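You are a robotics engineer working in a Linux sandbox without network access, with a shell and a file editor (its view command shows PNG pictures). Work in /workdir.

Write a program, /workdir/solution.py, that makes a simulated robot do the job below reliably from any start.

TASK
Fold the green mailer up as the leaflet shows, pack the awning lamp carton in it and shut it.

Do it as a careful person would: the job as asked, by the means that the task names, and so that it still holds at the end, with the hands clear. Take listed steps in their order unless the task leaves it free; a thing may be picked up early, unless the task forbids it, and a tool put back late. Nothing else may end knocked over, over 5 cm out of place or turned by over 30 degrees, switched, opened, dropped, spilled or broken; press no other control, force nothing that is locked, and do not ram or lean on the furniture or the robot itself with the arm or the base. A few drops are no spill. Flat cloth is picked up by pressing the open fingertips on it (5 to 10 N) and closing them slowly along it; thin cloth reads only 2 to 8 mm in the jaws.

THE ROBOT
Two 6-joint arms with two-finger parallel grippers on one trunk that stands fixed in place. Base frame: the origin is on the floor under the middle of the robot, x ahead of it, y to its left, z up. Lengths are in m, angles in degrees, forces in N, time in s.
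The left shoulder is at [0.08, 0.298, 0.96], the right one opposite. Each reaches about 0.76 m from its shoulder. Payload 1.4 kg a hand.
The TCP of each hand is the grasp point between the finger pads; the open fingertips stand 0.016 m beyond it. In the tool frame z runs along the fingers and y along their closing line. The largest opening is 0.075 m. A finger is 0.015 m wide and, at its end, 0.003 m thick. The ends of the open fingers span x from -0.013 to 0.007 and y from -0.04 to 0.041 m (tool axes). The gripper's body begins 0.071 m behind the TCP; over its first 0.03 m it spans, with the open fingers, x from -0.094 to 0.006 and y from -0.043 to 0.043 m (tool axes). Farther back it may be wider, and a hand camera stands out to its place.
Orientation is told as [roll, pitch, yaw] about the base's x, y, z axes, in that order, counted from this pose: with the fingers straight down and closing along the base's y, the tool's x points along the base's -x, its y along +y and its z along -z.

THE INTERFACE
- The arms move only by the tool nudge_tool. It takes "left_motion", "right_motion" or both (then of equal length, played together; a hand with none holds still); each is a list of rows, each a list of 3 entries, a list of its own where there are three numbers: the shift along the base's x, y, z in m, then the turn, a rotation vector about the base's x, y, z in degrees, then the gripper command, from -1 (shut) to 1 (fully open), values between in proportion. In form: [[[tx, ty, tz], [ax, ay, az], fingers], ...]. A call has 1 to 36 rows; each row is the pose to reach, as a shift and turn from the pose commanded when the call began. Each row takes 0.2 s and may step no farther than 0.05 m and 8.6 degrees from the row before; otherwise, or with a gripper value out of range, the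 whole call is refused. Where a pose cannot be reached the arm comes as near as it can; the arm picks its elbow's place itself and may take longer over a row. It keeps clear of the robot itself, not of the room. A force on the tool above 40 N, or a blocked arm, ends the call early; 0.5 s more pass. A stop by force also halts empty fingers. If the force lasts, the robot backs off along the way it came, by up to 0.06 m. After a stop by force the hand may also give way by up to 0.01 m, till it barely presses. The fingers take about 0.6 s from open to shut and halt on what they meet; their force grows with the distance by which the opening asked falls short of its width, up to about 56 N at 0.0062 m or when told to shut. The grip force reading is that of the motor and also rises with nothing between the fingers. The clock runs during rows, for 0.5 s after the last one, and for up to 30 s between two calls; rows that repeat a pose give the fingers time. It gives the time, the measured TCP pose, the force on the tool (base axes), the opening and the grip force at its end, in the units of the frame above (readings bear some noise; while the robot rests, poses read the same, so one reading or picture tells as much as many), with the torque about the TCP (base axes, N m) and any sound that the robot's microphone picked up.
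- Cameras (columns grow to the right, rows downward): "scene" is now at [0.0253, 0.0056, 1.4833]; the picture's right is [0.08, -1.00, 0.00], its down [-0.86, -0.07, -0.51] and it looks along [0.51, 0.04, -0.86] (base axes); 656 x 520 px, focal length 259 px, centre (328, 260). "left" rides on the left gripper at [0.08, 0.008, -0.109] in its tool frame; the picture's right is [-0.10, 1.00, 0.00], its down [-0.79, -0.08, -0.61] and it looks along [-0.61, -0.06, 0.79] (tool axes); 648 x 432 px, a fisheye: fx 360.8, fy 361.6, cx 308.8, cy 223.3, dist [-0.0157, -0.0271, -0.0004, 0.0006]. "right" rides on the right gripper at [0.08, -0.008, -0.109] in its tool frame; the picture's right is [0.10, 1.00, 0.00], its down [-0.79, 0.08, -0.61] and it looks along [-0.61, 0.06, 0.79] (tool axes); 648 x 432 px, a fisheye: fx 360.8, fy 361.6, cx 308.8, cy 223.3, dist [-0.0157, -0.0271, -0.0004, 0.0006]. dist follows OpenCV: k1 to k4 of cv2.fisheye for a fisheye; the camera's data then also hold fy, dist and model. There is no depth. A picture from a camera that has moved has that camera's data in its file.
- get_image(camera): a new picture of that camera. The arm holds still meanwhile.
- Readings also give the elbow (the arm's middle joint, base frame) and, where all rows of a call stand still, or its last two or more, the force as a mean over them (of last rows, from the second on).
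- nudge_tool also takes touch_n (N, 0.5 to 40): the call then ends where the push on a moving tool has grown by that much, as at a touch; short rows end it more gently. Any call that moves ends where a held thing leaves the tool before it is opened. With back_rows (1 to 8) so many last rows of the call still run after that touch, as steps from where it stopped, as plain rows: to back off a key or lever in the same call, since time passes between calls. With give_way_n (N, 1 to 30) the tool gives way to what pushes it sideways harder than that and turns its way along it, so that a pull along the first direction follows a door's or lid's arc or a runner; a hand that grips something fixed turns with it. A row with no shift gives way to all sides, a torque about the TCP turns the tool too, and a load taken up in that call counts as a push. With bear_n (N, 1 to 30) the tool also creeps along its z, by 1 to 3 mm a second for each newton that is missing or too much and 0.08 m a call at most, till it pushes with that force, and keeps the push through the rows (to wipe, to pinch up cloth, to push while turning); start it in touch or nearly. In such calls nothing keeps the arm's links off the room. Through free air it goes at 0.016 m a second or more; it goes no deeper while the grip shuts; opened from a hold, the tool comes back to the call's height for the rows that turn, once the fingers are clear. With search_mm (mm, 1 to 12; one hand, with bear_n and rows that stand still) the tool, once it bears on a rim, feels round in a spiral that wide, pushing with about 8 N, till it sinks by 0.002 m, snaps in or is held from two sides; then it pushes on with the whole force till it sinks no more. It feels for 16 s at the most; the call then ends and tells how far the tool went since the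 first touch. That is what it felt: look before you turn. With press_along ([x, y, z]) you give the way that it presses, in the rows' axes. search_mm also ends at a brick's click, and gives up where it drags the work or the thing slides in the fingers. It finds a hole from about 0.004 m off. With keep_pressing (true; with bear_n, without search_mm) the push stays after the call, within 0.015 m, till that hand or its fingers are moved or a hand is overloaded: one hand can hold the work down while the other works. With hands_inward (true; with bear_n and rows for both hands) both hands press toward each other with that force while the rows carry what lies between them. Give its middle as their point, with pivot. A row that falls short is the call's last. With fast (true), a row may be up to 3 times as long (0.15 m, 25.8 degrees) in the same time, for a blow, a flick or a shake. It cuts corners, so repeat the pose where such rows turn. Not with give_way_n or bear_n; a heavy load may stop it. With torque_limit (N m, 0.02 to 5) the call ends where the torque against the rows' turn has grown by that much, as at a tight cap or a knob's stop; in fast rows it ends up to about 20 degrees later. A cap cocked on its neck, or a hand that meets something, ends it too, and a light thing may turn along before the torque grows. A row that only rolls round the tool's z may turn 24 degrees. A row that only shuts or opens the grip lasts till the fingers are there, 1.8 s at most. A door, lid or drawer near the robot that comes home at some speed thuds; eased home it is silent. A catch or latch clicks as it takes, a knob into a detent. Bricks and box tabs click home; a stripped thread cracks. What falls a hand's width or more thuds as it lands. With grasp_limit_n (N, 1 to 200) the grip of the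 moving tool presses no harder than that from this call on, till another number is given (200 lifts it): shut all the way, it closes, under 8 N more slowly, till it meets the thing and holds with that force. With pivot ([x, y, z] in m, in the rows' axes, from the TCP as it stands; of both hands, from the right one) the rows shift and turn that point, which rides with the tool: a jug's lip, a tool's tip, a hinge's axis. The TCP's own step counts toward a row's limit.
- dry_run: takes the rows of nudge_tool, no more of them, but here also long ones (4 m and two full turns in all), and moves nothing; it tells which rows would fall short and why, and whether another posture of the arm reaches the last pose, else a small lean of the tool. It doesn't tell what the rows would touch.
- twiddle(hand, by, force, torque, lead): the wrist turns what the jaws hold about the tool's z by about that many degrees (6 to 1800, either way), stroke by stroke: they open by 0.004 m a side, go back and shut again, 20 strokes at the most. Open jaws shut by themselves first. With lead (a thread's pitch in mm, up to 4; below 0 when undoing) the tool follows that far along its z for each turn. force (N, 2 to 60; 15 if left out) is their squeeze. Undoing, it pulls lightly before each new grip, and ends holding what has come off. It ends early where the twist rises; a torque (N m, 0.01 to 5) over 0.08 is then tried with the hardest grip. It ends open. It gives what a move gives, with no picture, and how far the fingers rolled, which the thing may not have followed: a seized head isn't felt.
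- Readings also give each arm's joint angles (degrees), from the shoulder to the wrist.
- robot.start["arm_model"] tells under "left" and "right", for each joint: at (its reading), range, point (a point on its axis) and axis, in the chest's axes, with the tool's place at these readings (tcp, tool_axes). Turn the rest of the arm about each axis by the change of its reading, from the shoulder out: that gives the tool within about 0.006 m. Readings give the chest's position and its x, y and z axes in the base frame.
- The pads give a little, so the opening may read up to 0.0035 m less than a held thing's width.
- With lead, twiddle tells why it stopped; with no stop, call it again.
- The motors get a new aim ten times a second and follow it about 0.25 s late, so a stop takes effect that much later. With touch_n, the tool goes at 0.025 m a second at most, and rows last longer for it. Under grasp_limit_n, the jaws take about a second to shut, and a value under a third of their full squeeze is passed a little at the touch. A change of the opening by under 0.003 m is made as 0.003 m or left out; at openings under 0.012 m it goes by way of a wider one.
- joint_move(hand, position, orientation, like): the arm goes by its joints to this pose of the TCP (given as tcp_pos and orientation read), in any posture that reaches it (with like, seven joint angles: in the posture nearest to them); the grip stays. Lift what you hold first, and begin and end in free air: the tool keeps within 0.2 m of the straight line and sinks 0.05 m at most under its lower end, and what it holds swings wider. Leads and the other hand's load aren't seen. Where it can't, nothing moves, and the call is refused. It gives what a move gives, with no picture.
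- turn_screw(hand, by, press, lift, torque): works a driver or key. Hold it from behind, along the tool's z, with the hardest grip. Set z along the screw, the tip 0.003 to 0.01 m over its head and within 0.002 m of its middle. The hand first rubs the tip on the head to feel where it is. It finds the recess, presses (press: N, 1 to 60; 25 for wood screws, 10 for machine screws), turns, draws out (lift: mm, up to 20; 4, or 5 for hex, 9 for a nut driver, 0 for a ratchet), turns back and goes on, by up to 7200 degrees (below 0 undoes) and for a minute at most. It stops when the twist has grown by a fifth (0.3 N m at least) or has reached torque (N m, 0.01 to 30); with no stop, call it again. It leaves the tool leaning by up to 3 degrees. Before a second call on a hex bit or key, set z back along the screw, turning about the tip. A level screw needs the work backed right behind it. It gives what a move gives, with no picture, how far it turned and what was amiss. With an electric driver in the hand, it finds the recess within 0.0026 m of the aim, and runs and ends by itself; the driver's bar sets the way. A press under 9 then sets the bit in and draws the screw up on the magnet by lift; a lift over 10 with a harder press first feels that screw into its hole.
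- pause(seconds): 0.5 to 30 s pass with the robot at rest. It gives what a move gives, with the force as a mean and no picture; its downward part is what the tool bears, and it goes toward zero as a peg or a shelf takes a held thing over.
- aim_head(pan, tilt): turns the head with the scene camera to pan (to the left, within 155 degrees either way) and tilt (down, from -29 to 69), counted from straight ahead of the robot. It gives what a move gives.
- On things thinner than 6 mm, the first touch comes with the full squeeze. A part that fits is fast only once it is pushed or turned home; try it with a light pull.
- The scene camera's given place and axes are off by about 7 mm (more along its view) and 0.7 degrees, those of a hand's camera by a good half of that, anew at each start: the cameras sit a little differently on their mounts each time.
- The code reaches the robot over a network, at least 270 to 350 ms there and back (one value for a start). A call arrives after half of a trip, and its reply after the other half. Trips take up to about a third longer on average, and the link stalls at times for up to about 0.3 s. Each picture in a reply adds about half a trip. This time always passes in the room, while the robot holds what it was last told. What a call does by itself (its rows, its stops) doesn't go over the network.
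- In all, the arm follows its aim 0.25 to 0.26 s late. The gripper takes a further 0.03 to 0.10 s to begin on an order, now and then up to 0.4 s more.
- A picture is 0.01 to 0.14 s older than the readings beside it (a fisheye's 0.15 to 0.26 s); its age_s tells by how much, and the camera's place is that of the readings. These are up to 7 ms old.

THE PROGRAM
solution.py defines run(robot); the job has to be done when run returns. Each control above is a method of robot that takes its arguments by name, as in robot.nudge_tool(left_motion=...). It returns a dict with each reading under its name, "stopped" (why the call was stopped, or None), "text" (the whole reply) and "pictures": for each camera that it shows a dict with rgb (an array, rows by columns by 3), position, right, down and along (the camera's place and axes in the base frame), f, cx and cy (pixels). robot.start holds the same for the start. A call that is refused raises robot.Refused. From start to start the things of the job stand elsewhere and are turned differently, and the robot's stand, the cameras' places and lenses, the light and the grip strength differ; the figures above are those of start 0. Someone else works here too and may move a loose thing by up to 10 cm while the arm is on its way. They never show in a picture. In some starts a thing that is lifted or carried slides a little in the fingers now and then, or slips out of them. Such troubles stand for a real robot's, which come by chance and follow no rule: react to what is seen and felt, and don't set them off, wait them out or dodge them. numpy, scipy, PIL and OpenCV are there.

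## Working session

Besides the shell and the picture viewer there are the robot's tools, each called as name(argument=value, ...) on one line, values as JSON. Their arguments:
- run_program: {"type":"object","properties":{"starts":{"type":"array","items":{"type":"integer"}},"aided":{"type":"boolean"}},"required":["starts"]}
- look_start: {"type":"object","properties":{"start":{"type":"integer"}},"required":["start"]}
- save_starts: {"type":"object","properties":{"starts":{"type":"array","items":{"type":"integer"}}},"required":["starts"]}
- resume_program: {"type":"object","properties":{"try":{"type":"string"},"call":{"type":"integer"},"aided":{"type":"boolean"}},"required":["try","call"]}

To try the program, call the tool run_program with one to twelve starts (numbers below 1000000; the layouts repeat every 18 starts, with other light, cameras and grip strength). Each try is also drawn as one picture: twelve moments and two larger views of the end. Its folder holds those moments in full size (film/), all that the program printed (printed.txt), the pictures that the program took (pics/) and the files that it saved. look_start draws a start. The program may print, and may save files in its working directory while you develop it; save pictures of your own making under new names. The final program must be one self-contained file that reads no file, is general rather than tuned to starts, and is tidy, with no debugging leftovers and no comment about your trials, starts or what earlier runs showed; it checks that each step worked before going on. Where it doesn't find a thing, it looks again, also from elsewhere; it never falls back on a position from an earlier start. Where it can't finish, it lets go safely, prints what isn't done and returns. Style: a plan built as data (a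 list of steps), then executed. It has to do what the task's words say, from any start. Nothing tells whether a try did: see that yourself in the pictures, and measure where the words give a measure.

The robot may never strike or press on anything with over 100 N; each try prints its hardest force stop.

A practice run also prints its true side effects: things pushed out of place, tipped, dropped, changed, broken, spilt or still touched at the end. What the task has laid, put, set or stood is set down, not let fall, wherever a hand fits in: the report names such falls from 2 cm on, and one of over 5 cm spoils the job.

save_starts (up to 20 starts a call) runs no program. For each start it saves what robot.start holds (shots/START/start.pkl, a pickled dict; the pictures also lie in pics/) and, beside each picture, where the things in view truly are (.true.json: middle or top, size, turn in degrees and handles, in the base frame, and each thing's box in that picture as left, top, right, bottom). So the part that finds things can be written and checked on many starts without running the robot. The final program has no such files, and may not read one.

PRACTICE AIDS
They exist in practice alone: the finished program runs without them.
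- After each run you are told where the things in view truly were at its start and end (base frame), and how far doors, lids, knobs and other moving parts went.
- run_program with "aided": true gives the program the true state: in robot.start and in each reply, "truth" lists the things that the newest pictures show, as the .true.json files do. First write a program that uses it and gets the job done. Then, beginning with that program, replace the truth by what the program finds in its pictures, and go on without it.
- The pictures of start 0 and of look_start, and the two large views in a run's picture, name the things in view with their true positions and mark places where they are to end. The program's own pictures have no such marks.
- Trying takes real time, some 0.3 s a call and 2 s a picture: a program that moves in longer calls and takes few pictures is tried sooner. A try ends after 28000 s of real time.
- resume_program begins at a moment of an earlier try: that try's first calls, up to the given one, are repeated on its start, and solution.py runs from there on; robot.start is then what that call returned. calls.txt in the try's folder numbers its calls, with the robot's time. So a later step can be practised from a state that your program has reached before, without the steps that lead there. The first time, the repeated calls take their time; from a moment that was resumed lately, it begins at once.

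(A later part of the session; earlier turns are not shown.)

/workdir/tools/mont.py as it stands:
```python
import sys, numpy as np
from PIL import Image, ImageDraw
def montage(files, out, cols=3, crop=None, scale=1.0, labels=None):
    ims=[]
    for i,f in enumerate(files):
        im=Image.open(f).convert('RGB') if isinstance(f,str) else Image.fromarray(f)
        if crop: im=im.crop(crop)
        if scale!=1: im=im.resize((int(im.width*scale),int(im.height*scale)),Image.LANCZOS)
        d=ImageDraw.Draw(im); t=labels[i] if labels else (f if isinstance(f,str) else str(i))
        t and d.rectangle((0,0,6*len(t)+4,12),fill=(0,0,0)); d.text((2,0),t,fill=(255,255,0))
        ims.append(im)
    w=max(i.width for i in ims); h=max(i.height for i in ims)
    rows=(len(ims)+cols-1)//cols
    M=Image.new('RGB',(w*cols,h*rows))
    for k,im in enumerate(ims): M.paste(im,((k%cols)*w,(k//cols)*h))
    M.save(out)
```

```bash
cd /workdir; ls; wc -l src/*.py exp/dev.py
```

```text
exp
old
out
pics
runs
shots
sim
solution.py
src
start0
tools
   183 src/belief.py
    38 src/body.py
    43 src/cam.py
   121 src/carton.py
   377 src/folds.py
   205 src/hands.py
     1 src/head.py
    90 src/job.py
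   134 src/kin.py
   145 src/lid.py
   136 src/model.py
   204 src/motion.py
    48 src/mount.py
   199 src/plan.py
   148 src/route.py
   173 src/sight.py
    36 src/table.py
   107 exp/dev.py
  2388 total
```

```bash
cd /workdir; cat src/motion.py
```

```text
OPEN, TIP = 0.075, 0.0155
FAST, STEADY, GENTLE = 0.047, 0.015, 0.004
JOINT_FRICTION = np.radians([0.4, 0.88, 0.95, 1.05, 0.95, 1.0])
JOINT_STIFFNESS = vec(75, 75, 75, 13, 13, 10)


class Way:
    """A point on a hand's way: the tool's pose, the opening, the force and moment with which the fingertips push,
    and the longest row by which it is approached."""

    def __init__(self, T, opening, push=(0, 0, 0), twist=(0, 0, 0), pace=FAST):
        self.T, self.opening, self.push, self.twist, self.pace = T, opening, vec(*push), vec(*twist), pace

    def carried(self, M):
        return self.but(T=M @ self.T, push=M[:3, :3] @ self.push, twist=M[:3, :3] @ self.twist)

    def but(self, shift=(0, 0, 0), **changes):
        return Way(**{**vars(self), "T": pose(p=shift) @ self.T, **changes})

    def toward(self, other, t):
        opening = other.opening and (1 - t) * self.opening + t * other.opening
        return Way(blend(self.T, other.T, t), opening, (1 - t) * self.push + t * other.push, (1 - t) * self.twist + t * other.twist)


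def way(tip, R, opening, finger=None, **more):
    """The fingertips' middle at `tip`, or the inner edge of the end of the finger that lies toward `finger`."""
    across = 0 if finger is None else np.sign(R[:, 1] @ finger) * opening / 2
    return Way(pose(R, tip - R @ vec(0, across, TIP)), opening, **more)


def leaning(toward, degrees, camera):
    """Tool axes with the wrist leaning from the vertical toward a level direction."""
    a = np.radians(degrees)
    return aim(-np.sin(a) * unit(toward) - np.cos(a) * UP, camera)


def about(point, axis, degrees):
    R = turn(unit(axis) * np.radians(degrees))
    return pose(R, point - R @ point)


def steps(a, b, size):
    return np.linspace(a, b, int(np.ceil(abs(b - a) / size)) + 1)[1:]


def along(w, distance):
    return w.but(shift=distance * w.T[:3, 2])


def slack(w):
    return w.but(push=(0, 0, 0), twist=(0, 0, 0))


def parts(pairs, length, degrees):
    """Into how many parts the moves between pairs of poses must be cut to be that short."""
    return max(int(max(d / length, np.degrees(a) / degrees)) + 1 for d, a in (gap(A, B) for A, B in pairs))


# A commanded pose and opening, and by how much the joints are commanded beyond where they are wanted.
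Row = namedtuple("Row", "T opening bias")


class Arm:
    """One arm: what it was told, what it reads, and how its true joint angles differ from those."""

    def __init__(self, side, reply):
        self.side, self.out = side, MIRROR[side] * RIGHT
        self.offset, self.holding, self.load = np.zeros(6), None, None
        self.note(reply)
        self.asked = self.opening
        self.restart()

    def note(self, reply):
        self.reading, self.opening = read_pose(reply, self.side), reply[self.side + "_opening"]
        self.joints = solve(self.side, self.reading)[0]

    def restart(self):
        """After a stop the commanded pose is the measured one."""
        self.command, self.want, self.aim, self.adrift = self.reading, self.joints, self.joints, False
        self.lead, self.push, self.twist = np.zeros(6), np.zeros(3), np.zeros(3)

    def catch_up(self, bias):
        """Infers from the readings what the arm is commanded to."""
        self.want, self.push, self.twist, self.aim = self.joints, np.zeros(3), np.zeros(3), self.joints + bias
        self.command = forward(self.side, self.aim)

    def measured(self):
        return forward(self.side, self.joints + self.offset)

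    def wanted(self):
        return Way(forward(self.side, self.want + self.offset), self.asked, self.push, self.twist)

    def keep_holding(self):
        self.holding = self.want, self.push, self.twist

    def row_for(self, goal):
        """What to command so that the soft joints, against their friction, bring the tool to the goal."""
        q = np.clip(solve(self.side, goal.T)[0] - self.offset, JOINT_LOW, JOINT_HIGH)
        self.lead = np.clip(self.lead + (q - self.want) / np.radians(0.25), -1, 1)
        self.want, self.asked, self.push, self.twist = q, goal.opening, goal.push, goal.twist
        self.aim = np.clip(q + JOINT_FRICTION * self.lead + self.strain(q, goal), JOINT_LOW, JOINT_HIGH)
        return Row(forward(self.side, self.aim), goal.opening, self.aim - q)

    def strain(self, q, goal):
        """How far the joints yield under the push of a way."""
        wrench = np.r_[goal.push, goal.twist + np.cross(TIP * goal.T[:3, 2], goal.push)]
        return jacobian(self.side, q).T @ wrench / JOINT_STIFFNESS if wrench.any() else 0.0


class Rig:
    """The robot's two arms, and the clicks that it has heard."""

    def __init__(self, robot):
        self.robot, self.reply, self.clicks = robot, robot.start, 0
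        self.arms = {side: Arm(side, robot.start) for side in SIDES}

    def note(self, reply):
        self.clicks += str(reply.get("heard")).count("click")
        if "left_opening" in reply:
            self.reply = reply
            for arm in self.arms.values():
                arm.note(reply)
        return reply

    def other(self, arm):
        return self.arms["left" if arm.side == "right" else "right"]

    def pause(self, seconds):
        self.note(self.robot.pause(seconds=seconds))

    def renew_holds(self, busy):
        """A hand that holds the work down loses its push when either arm is stopped."""
        for arm in self.arms.values():
            if arm not in busy and arm.holding and not arm.push.any():
                want, push, twist = arm.holding
                T = forward(arm.side, want + arm.offset)
                self.send(self.in_reach([{arm: arm.row_for(Way(T, arm.asked, t * push, t * twist))} for t in (0.3, 0.6, 0.85, 1)]))

    def move(self, ways, grip=None):
        """Takes each arm through its list of ways, given in the base frame; tells whether it got through."""
        self.renew_holds(ways)
        paths, rows = [[arm.wanted(), *path] for arm, path in ways.items()], []
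        for k in range(len(paths[0]) - 1):
            n = parts([(path[k].T, path[k + 1].T) for path in paths], min(path[k + 1].pace for path in paths), 8)
            rows += [{arm: arm.row_for(path[k].toward(path[k + 1], (i + 1) / n)) for arm, path in zip(ways, paths)} for i in range(n)]
        for _ in range(len(rows) // 30 + 5):
            rows = self.in_reach(rows)
            self.send(rows[:36], grip)
            rows = self.still_to_do(rows)
            if not rows:
                return rows is not None
        for arm in ways:
            arm.catch_up(arm.lead * JOINT_FRICTION)
        return False

    @staticmethod
    def in_reach(rows):
        """The rows with others put between them where they lie too far apart."""
        fine, last = [], {arm: arm.command for arm in rows[0]}
        for row in rows:
            n = parts([(last[arm], r.T) for arm, r in row.items()], 0.049, 8.4)
            fine += [{arm: r._replace(T=blend(last[arm], r.T, (i + 1) / n)) for arm, r in row.items()} for i in range(n)]
            last = {arm: r.T for arm, r in row.items()}
        return fine

    def send(self, rows, grip=None):
        motions = {"grasp_limit_n": grip} if grip else {}
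        for arm in rows[0]:
            C, arm.command = arm.command, rows[-1][arm].T
            motions[arm.side + "_motion"] = [
                [(T[:3, 3] - C[:3, 3]).tolist(), np.degrees(rotvec(T[:3, :3] @ C[:3, :3].T)).tolist(),
                 float(np.clip(2 * opening / OPEN - 1, -1, 1))] for T, opening, _ in (row[arm] for row in rows)]
        if self.note(self.robot.nudge_tool(**motions))["stopped"]:
            for arm in self.arms.values():
                arm.command = arm.reading
                if arm not in rows[0]:
                    arm.restart()

    def still_to_do(self, rows):
        """The rows that are left after a call, or None where it has ended too badly to go on.
        It is harmless if card slips from jaws that are not meant to grip it, or if a row falls a little short."""
        stopped, text = self.reply["stopped"], self.reply["text"]
        slipped = re.search(r"row (\d+) \((\w+) hand\): the held thing left", stopped or "")
        short = re.search(r"(\w+) hand out of reach.*?row (\d+).*short by ([\d.]+) m and ([\d.]+) deg", text)
        if slipped and self.arms[slipped[2]] in rows[0] and rows[int(slipped[1]) - 1][self.arms[slipped[2]]].opening > 0.004:
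            self.renew_holds(rows[0])
            return rows[int(slipped[1]) - 1:]
        if stopped:
            for arm in rows[0]:
                arm.restart()
            return None
        if not short:
            return rows[36:]
        row = rows[int(short[2]) - 1]
        for arm, r in row.items():
            arm.adrift |= arm.side == short[1]
            arm.command = forward(arm.side, arm.joints + r.bias) if arm.side == short[1] else r.T
        if float(short[3]) < 0.012 and float(short[4]) < 7:
            return rows[int(short[2]):]
        for arm, r in row.items():
            arm.catch_up(r.bias)
        return None
```

```bash
cd /workdir; cat src/job.py src/route.py src/hands.py
```

```text
class Failed(Exception):
    """A step has not done what it should."""


def expect(holds, otherwise):
    if not holds:
        raise Failed(otherwise)


class Job(Rig):
    """The robot with what it believes: the poses of the mailer (`box`) and the carton, and the creases' angles.
    Ways are given in the mailer's frame."""

    def __init__(self, robot):
        super().__init__(robot)
        self.mounts = {side: fit_mount(View(robot.start["pictures"][side]), side, arm.opening) for side, arm in self.arms.items()}
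        self.belief, self.angle, self.table, self.places, self.attempt = Belief(), {}, None, [], 0
        self.put(MAILER_AT, place_at(0.35, 0, -90))

    def recall(self):
        self.box, self.carton = self.belief.mailer(), self.belief.carton()
        self.angle.update(self.belief.angles())
        for arm in self.arms.values():
            arm.offset = self.belief.offset(arm.side)

    def put(self, at, T, spread=0.01):
        self.belief.put(at, T, spread)
        self.recall()

    def bend(self, angles, spread, surely=False):
        for name, angle in angles.items():
            self.belief.bend(name, angle, spread, surely)
        self.recall()

    def fix(self, angles):
        for name, angle in angles.items():
            self.belief.fix(name, angle)
        self.recall()

    def view(self, side=None):
        """A new picture from a hand, or from the head."""
        picture = self.note(self.robot.get_image(camera=side or "scene"))["pictures"][side or "scene"]
        if side:
            self.belief.repose(side, self.arms[side].joints)
        view = View(picture, side, self.arms[side].joints, self.mounts[side]) if side else View(picture)
        self.belief.set_camera(view)
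        return view

    def look(self, *arms):
        """Brings the belief up to date with the head's camera and some hands'; tells whether the things are where they were."""
        views = [self.view(), *(self.view(arm.side) for arm in arms)]
        canvases, held = list(map(Canvas, views)), any(arm.holding for arm in self.arms.values())
        mailer = [] if held else self.find_again(views[0], MAILER, fold(self.angle), self.box, 30e-4)
        carton = self.find_again(views[0], CARTON, CARTON_FACES, self.carton, 6e-4) if self.belief.carton_on_table else []
        for T in carton:
            self.put(CARTON_AT, T)
        self.belief.loosen()
        guesses = [self.belief]
        for T in mailer:
            guesses.append(copy.deepcopy(self.belief))
            guesses[-1].put(MAILER_AT, T)
        self.belief = max(guesses, key=lambda belief: belief.fit(canvases))
        self.recall()
        return self.belief is guesses[0] and not carton

    def find_again(self, view, shape, faces, T, least):
        """Where else a thing may be, if more than some area of its colour shows where it is not believed to be."""
        evidence = self.table.evidence(view, shape)
        showing = ndimage.binary_opening(evidence > 0.7, np.ones((2, 2)))

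        def stray(T):
            return np.sum(showing * (1 - grown(shadow(view.T[:3, 3], shape, carried(T, faces)), 0.012))) * CELL ** 2

        found = search(view, evidence, shape, faces, T, 90)[0] if stray(T) > least else T
        return [found] if stray(found) < stray(T) - 0.7 * least and not close_to(found, T, 0.018, 8) else []

    def now(self, arm):
        return arm.wanted().carried(inverse(self.box))

    def measured(self, arm):
        return inverse(self.box) @ arm.measured()

    def tries(self, arm, *ways, step=FAST, grip=None):
        """Takes a hand through some ways; tells whether it got through."""
        return self.move({arm: [w.but(pace=min(w.pace, step)).carried(self.box) for w in ways]}, grip)

    def go(self, arm, *ways, **how):
        expect(self.tries(arm, *ways, **how), f"the {arm.side} hand was stopped")


def postures_of(job, arm, w):
    """The joint angles that an arm truly has at a way, and those that it is told."""
    q = solve(arm.side, job.box @ w.T)[0]
    return q, q - arm.offset + arm.strain(q, w.carried(job.box))


def room(job, arm, w, placed=None, whole=False, partner=None):
    """How much room an arm has at a way: to its joints' limits, the robot's body, the other arm and the things."""
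    other, turning = job.other(arm), solve(arm.side, job.box @ w.T)[1]
    q, told = postures_of(job, arm, w)
    centres, as_told = balls(arm.side, q, w.opening), balls(arm.side, told, w.opening)
    theirs = postures_of(job, other, partner) if partner else (other.joints + other.offset, other.aim)
    radius = BALL_RADIUS - (0 if whole else WORKING)
    found = [0.15 * min(turning, (told - JOINT_LOW).min(), (JOINT_HIGH - told).min(), 1.35 - abs(q[4])),
             0.05 * (min(q[2], told[2]) + np.pi / 2 - FOREARM_BEND - 0.25),
             body_clearance(arm.side, as_told), (centres[:, 2] - radius - TABLE).min(),
             *[arm_clearance(a, balls(other.side, b, (partner or other).opening)) for a, b in zip((centres, as_told), theirs)]]
    if job.table:
        found.append((job.table.from_leaflet(centres) - BALL_RADIUS).min())
    if job.belief.carton_on_table:
        found.append((box_clearance(job.carton, CARTON_SIZE, centres) - radius).min() + 0.008)
    if placed:
        found.append((MAILER.clearance(placed, apply(inverse(job.box), centres)) - radius).min())
    if placed and arm.load is not None:
        found.append(min(MAILER.clearance(placed, apply(w.T, arm.load)).min(), apply(w.T, arm.load)[:, 2].min()))
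    return min(found)


def best_of(options, rooms_of, need=0.012):
    """The first option that leaves room enough everywhere, else the one that leaves most."""
    best, most = None, -np.inf
    for option in options:
        least = np.inf
        for free in rooms_of(option):
            least = min(least, free)
            if least <= most:
                break
        if least > most:
            best, most = option, least
        if most >= need:
            break
    if most < 0.003: trace('option', len(options), round(most, 3))
    return best


def first_with_room(job, arm, options, make, need=0.012):
    """`make` gives an option's ways, each with the crease angles that have changed by then."""
    return best_of(options, lambda o: (room(job, arm, w, fold({**job.angle, **angles})) for w, angles in make(o)), need)


def by_joints(job, arm, a, b):
    """Ways from one way to another with the tool's place going straight and the wrist's joints turning evenly."""
    qa, qb = (solve(arm.side, job.box @ w.T)[0] for w in (a, b))
    count = int(max(gap(a.T, b.T)[0] / 0.045, np.abs(qb - qa).max() / 0.135)) + 1
    return [Way(pose(job.box[:3, :3].T @ forward(arm.side, qa + t * (qb - qa))[:3, :3], a.toward(b, t).T[:3, 3]),
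                a.toward(b, t).opening) for t in np.arange(1, count + 1) / count]


def travel(job, arm, goal):
    """Takes the hand through free air, by the shortest of some detours that keeps it clear of everything."""
    if arm.holding:
        let_go(job, arm)
    if goal.opening < arm.opening - 0.01 and arm.load is None:
        job.go(arm, slack(job.now(arm)).but(opening=goal.opening), grip=200)
    here, placed = slack(job.now(arm)), fold(job.angle)

    def lifted(w, height, shift):
        return w.but(shift=UP * max(0, height - w.T[2, 3]) + shift)

    shifts = [vec(0, 0, 0), -0.05 * AWAY, 0.07 * arm.out - 0.03 * AWAY, 0.04 * AWAY]
    routes = [[here, lifted(here, h, a), lifted(goal, h, b), goal] for h in (0.08, 0.12, 0.16, 0.2, 0.25) for a in shifts for b in shifts]
    routes.sort(key=lambda r: sum(gap(a.T, b.T)[0] for a, b in zip(r, r[1:])))
    direct = by_joints(job, arm, here, goal)
    for offset in sorted(np.random.default_rng(0).normal(0, 0.09, (120, 3)), key=np.linalg.norm):
        between = lifted(direct[len(direct) // 2], 0.1, vec(*offset[:2], abs(offset[2])))
        routes.append([here, lifted(here, 0.08, 0), between, lifted(goal, 0.08, 0), goal])
    ends = [(w.T, room(job, arm, w, placed, True)) for w in (here, goal)]
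    best, most = None, -np.inf
    for route in routes:
        path, spare = [w for a, b in zip(route, route[1:]) for w in by_joints(job, arm, a, b)], 0.0
        for w in path:
            need = min(np.interp(gap(w.T, T)[0], (0, 0.04, 0.15), (min(free, 0.027) - 0.002, np.clip(free + 0.004, 0.006, 0.025), 0.025)) for T, free in ends)
            spare = min(spare, room(job, arm, w, placed, True) - need)
            if spare <= most:
                break
        if spare > most:
            best, most = path, spare
        if most > -0.001:
            break
    if most < -0.003: trace('travel spare', round(most, 3), [round(f, 3) for _, f in ends])
    job.go(arm, *best)
    if arm.adrift:
        arm.catch_up(arm.lead * JOINT_FRICTION)
        arm.adrift = False


def arrive(job, arm, goal, *creases):
    """Travels to where a piece of work begins, and looks at it from there, above all at some creases."""
    travel(job, arm, goal)
    job.belief.question(creases)
    expect(job.look(arm), "something has been moved")


def park(job, arm):
    R = leaning(vec(-1, 0, 0), 0, vec(-1, 0, 0))
    travel(job, arm, way(vec(0.23, -0.52 * MIRROR[arm.side], 0.94), R, OPEN).carried(inverse(job.box)))


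def let_go(job, arm):
    """Lifts a hand that has pressed the mailer down."""
    arm.holding, here = None, job.now(arm)
    free = slack(here)
    tops = [free.but(shift=h * UP + d * (arm.out - AWAY)) for h in (0.12, 0.09, 0.06) for d in (0, 0.02)]
    job.go(arm, here.but(push=0.5 * here.push), free, free.but(shift=0.03 * UP), first_with_room(job, arm, tops, lambda w: [(w, {})]))


def unpinch(job, arm):
    arm.holding, held = None, job.now(arm)
    here = slack(held).but(T=job.measured(arm))
    loose = here.but(opening=0.03)
    job.go(arm, held.toward(here, 0.5), here.but(push=-UP), loose, loose, along(loose, -0.06).but(shift=0.02 * UP), grip=200)
    trace('let go')


def stand_by(job, arm):
    """Takes a hand aside, out of the other's way."""
    if arm.holding:
        let_go(job, arm)
    places = [way(u * arm.out + v * AWAY + 0.15 * UP, leaning(arm.out - AWAY, lean, k * arm.out - AWAY), OPEN)
              for u in (0.24, 0.32) for lean, k in ((25, 0.3), (10, 0.3), (25, 1.5)) for v in (-0.04, 0, 0.04, 0.08, 0.14, -0.1)]
    travel(job, arm, first_with_room(job, arm, places, lambda w: [(w, {})], 0.025))


def withdraw(job, arm):
    """Lets go of whatever a hand may have, and draws it back along its fingers."""
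    arm.holding = None
    here = slack(job.now(arm)).but(T=job.measured(arm))
    loose = here.but(opening=min(OPEN, arm.opening + 0.016))
    backs = [along(loose, -d).but(shift=h * UP) for d, h in ((0.05, 0.02), (0.03, 0.04), (0.01, 0.05), (0, 0))]
    job.tries(arm, here, loose, loose, first_with_room(job, arm, backs, lambda w: [(w, {})], 0.004), step=0.015, grip=200)


def give(job, arm, w, direction):
    """How far the soft joints let the tool yield for each newton from a direction."""
    J = jacobian(arm.side, solve(arm.side, job.box @ w.T)[0])[:3]
    return np.linalg.norm((J / JOINT_STIFFNESS) @ J.T @ job.box[:3, :3] @ direction)


def holding(job, arm, spot, posture, force, against=(0, 0, 0)):
    """Shut fingers that press on the floor, no harder than the joints bear.
    A posture is the wrist's bearing (from the robot's side outward), its lean, and the camera's bearing."""
    toward, camera = (np.sin(a) * arm.out - np.cos(a) * AWAY for a in np.radians((posture[0], posture[2])))
    w = way(spot + 0.004 * UP, leaning(toward, posture[1], camera), 0, push=vec(*against) - UP)
    strain = arm.strain(solve(arm.side, job.box @ w.T)[0], w.carried(job.box))
    return w.but(push=w.push * min(force, 0.15 / np.abs(strain).max()))


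def bear_down(job, arm, w, pace=0.025):
    """Lands and presses; the height at which the hand has come to rest tells how far to command it."""
    job.go(arm, slack(w).but(shift=0.016 * UP, pace=pace), slack(w).but(pace=GENTLE),
           *[w.but(push=f * w.push * UP) for f in (0.05, 0.15, 0.3, 0.45, 0.6)])
    for shares in ((0.7, 0.8, 0.9), (1,)):
        w = w.but(shift=(job.measured(arm) - w.T)[:3, 3] * UP)
        job.go(arm, *[w.but(push=f * w.push) for f in shares])
    arm.keep_holding()
    trace('holds')


def hold_down(job, arm, options, later):
    """Presses the floor down in the first of some ways that keeps clear of where the panels get to later."""
    w = first_with_room(job, arm, options, lambda w: [(w, later), (w, {}), (slack(w).but(shift=0.08 * UP), {})])
    arrive(job, arm, slack(w).but(shift=0.075 * UP))
    bear_down(job, arm, w)


def hold_blank(job, arm, u, v):
    postures = [(side, lean, side) for lean in (25, 35, 45) for side in (90, 70, 50, 30)]
    hold_down(job, arm, [holding(job, arm, u * arm.out + v * AWAY, posture, 14) for posture in postures], {})


def hold_box(job, arm, later):
    postures = [(side, lean, side + camera) for lean in (28, 22) for side in (25, 50, 70) for camera in (-30, 0, 30)]
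    hold_down(job, arm, [holding(job, arm, 0.015 * arm.out + v * AWAY, p, 16) for v in (-0.018, -0.01, -0.002) for p in postures], later)


def slip_under(under, aside):
    """Ways by which shut fingers come down beside a raised edge and slide under it along the table."""
    low = under.but(shift=-0.002 * UP)
    return [under.but(shift=0.018 * aside + 0.015 * UP, pace=STEADY), low.but(shift=0.015 * aside, pace=GENTLE),
            low.but(shift=0.015 * aside, push=-1.5 * UP), low.but(push=-UP - aside, pace=0.005)]


def pinch(job, arm, grasp, *creases, low=False):
    """Takes a panel between the jaws, where `grasp` tells; one that lies low is scooped up."""
    opening = 0.056 if low else 0.036
    around = grasp().but(opening=opening)
    aside = unit(-around.T[:3, 2] * (1, 1, 0)) if low else -around.T[:3, 2]
    arrive(job, arm, around.but(shift=0.03 * aside + 0.04 * UP if low else 0.07 * aside), *creases)
    around = grasp().but(opening=opening)
    if low:
        lowest = around.T[2, 3] + TIP * around.T[2, 2] - 0.03 * abs(around.T[2, 1]) - 0.007 * abs(around.T[2, 0])
        around = around.but(shift=(0.002 - lowest) * UP)
        job.go(arm, *slip_under(around, aside))
    else:
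        job.go(arm, along(around, -0.04), around, step=0.02)
    job.go(arm, *[around.but(opening=0)] * 3, grip=200)
    trace('pinched')
    expect(0.0005 < arm.opening < 0.015, "the jaws have missed the card")


def shift_to(job, arm, goal):
    """Draws the mailer to a place by what the hand has pinched."""
    for _ in range(3):
        if close_to(job.box, goal, 0.008, 2):
            break
        got_there = job.tries(arm, job.now(arm).carried(inverse(job.box) @ goal), step=0.02)
        job.put(MAILER_AT, goal if got_there else job.box, 0.012)
        expect(got_there and arm.opening > 0.0005, "the mailer has slipped from the jaws")
        job.look(arm)
        trace('dragged')


# Where a flat panel is started: a point on its crease, the way to its end, and its length.
STARTS = {**{f"{side} inner": (s * INNER_U * RIGHT, s * RIGHT, 0.061) for side, s in MIRROR.items()},
          **{f"{side} back ear": (vec(s * EAR_U, 0.093, 0), s * RIGHT, 0.0624) for side, s in MIRROR.items()}}


def pry(job, arm, name):
    """Starts a flat panel: one finger holds its root down, the other lifts its end by friction."""
    root, out, length = STARTS[name]
    level = 3.0

    def at(z, lean, push=(0, 0, 0), opening=OPEN, inward=0.0, option=None):
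        a = np.radians(slant if option is None else option)
        inner_tip = root + (length + 0.006 - OPEN + inward) * out + (z + 0.006 * np.sin(a)) * UP
        return way(inner_tip, leaning(out, lean, -AWAY) @ ry(-a), opening, -out, push=push)

    def tilted(leans, inward):
        return [at(CARD + 0.0025 * np.sin(np.radians(max(0, -a))), a, press, length, inward).but(opening=0) for a in leans]

    tilt, slant = first_with_room(job, arm, [(tilt, slant) for tilt in (38, 33) for slant in range(0, 41, 4)], lambda o: [
        (at(z, lean, -f * UP, option=o[1]), {}) for z, lean, f in ((0.06, level, 0), (0, level, 0), (0, level, 11), (0, -o[0], 11), (0.04, -o[0], 0))])
    arrive(job, arm, at(0.05, level), name)
    job.go(arm, at(0.022, level), step=0.02)
    expect(job.look(arm), "something has been moved")
    job.bend({name: 13}, 7)
    force = min(11, *(0.054 / give(job, arm, at(0, a), UP) for a in (level, -tilt)))
    press, grip = -force * UP, round(0.42 * force, 1)
    for _ in range(2):
        if job.tries(arm, at(0.009, level), *[at(CARD, level, t * press) for t in (0, 0.2, 0.45, 0.7, 1, 1)], step=0.0035):
            break
    trace('landed')
    if job.attempt % 2:
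        caught = job.tries(arm, *tilted([*np.arange(level, -2, -0.4), -2.8, -4], 0.003), grip=grip)
    else:
        job.go(arm, *[at(CARD, a, press, length - 0.003, 0.003) for a in (1.2, 1.2, 0.6, 0.6)], grip=200)
        caught = job.tries(arm, *tilted([0, -1.5, -4], 0.005), grip=grip)
    trace('caught', round(force, 1), tilt, slant)
    if caught and arm.opening > 0.6 * length:
        job.tries(arm, *tilted(np.linspace(-4, -tilt, 11), 0.004), grip=grip)
    trace('tilted')
    here = job.now(arm).but(opening=OPEN)
    here = here.but(shift=(OPEN - arm.opening + 0.004) / 2 * np.sign(here.T[:3, 1] @ out) * here.T[:3, 1])
    job.go(arm, here.but(push=0.5 * here.push * UP), *[slack(here).but(shift=h * UP) for h in (0.005, 0.04)], at(0.07, -10), grip=200)


def drag(job, arm, name, goal):
    """Scoops a started panel up and draws the blank to a place by it."""
    root, out, length = STARTS[name]
    before = job.angle[name]

    def at(angle, slant):
        M = fold({**job.angle, name: angle})[name]
        return way(apply(M, root + (length - 0.024) * out + CARD / 2 * UP), M[:3, :3] @ aim(-out, -AWAY) @ ry(-np.radians(slant)), 0.056)

    expect(before > 5, f"the {name} lies flat")
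    angle, slant = first_with_room(job, arm, [(angle, slant) for slant in range(0, 41, 5) for angle in (45, 52, 60)], lambda o: [
        (at(*o).but(shift=h * UP).carried(M), {}) for h in (0, 0.04) for M in (np.eye(4), inverse(job.box) @ goal)])
    pinch(job, arm, lambda: at(angle, slant), name, low=True)
    job.bend({name: angle - 5}, 10)
    shift_to(job, arm, goal)
    job.bend({name: max(before, rest_after(angle - 3))}, 7)
    here = slack(job.now(arm)).but(opening=0.05)
    job.go(arm, here, here.but(shift=0.025 * out + 0.015 * UP), here.but(shift=0.03 * out + 0.04 * UP))


def pinch_front(job, arm, angle):
    """Pinches the front wall and turns it to an angle."""

    def at(option, angle, opening=0.0):
        u, slant, camera = option[0], np.radians(option[1]), option[2] * arm.out
        M = fold({"front": angle})["front"]
        R = M[:3, :3] @ aim(np.cos(slant) * AWAY - np.sin(slant) * arm.out, camera)
        return way(apply(M, u * arm.out + vec(0, 0.023 - LID_V, CARD / 2)), R, opening)

    def rooms_of(o):
        yield from (room(job, arm, along(at(o, job.angle["front"], 0.036), d), fold(job.angle)) for d in (0, -0.07))
        yield room(job, arm, at(o, angle).but(push=-5 * UP))

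    option = best_of([(u, slant, camera) for slant in (32, 24, 40, 16) for u in (0.05, 0.035) for camera in (-1, 1)], rooms_of)
    pinch(job, arm, lambda: at(option, job.angle["front"]), "front")
    return at(option, angle)


def hold_front(job, arm):
    """Holds the front wall a little short of upright, and presses it on the table."""
    held = pinch_front(job, arm, 80)
    job.go(arm, *[held.but(push=-f * UP) for f in (0, 2, 4, 5)])
    arm.keep_holding()
    job.bend({"front": 81}, 1)
    trace('holds')


def release_front(job, arm):
    job.bend({"front": 83}, 4)
    unpinch(job, arm)


def set_front(job, arm, to=88.5):
    """Turns the held front wall all but upright, so that its ears lie low, and lets it go."""
    before = apply(job.measured(arm), TIP * UP)
    for _ in range(3):
        held, across = job.now(arm), job.measured(arm)[:3, 1]
        short = np.clip(to - np.degrees(np.arctan2(across[1], across[2])) % 180, -20, 20)
        if abs(short) > 1:
            job.go(arm, *[held.carried(about(*crease("front"), a)) for a in steps(0, short, 4)], step=0.01)
            trace('upright', round(short, 1))
    expect((apply(job.measured(arm), TIP * UP) - before)[1] > 0.0032, "the front wall is blocked")
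    job.bend({"front": to}, 1)
    unpinch(job, arm)


def take_wall(job, arm):
    """Pinches a doubled side wall."""
    R = leaning(arm.out, 0, -AWAY) @ ry(-np.radians(20))
    pinch(job, arm, lambda: way(0.104 * arm.out + vec(0, -0.012, 0.03), R, 0))


def move_box(job, arm, goal, press):
    """Draws the finished box to a place by the wall that the hand has, or else by its front wall, and holds it down there."""
    if not gripping(arm):
        job.go(arm, pinch_front(job, arm, 90))
    arm.holding = None
    job.go(arm, job.now(arm).but(push=-2 * UP))
    shift_to(job, arm, goal)
    job.go(arm, *[job.now(arm).but(push=-f * UP) for f in steps(2, press, 2)])
    arm.keep_holding()


def gripping(arm):
    return arm.asked == 0 and arm.opening > 0.0005
```

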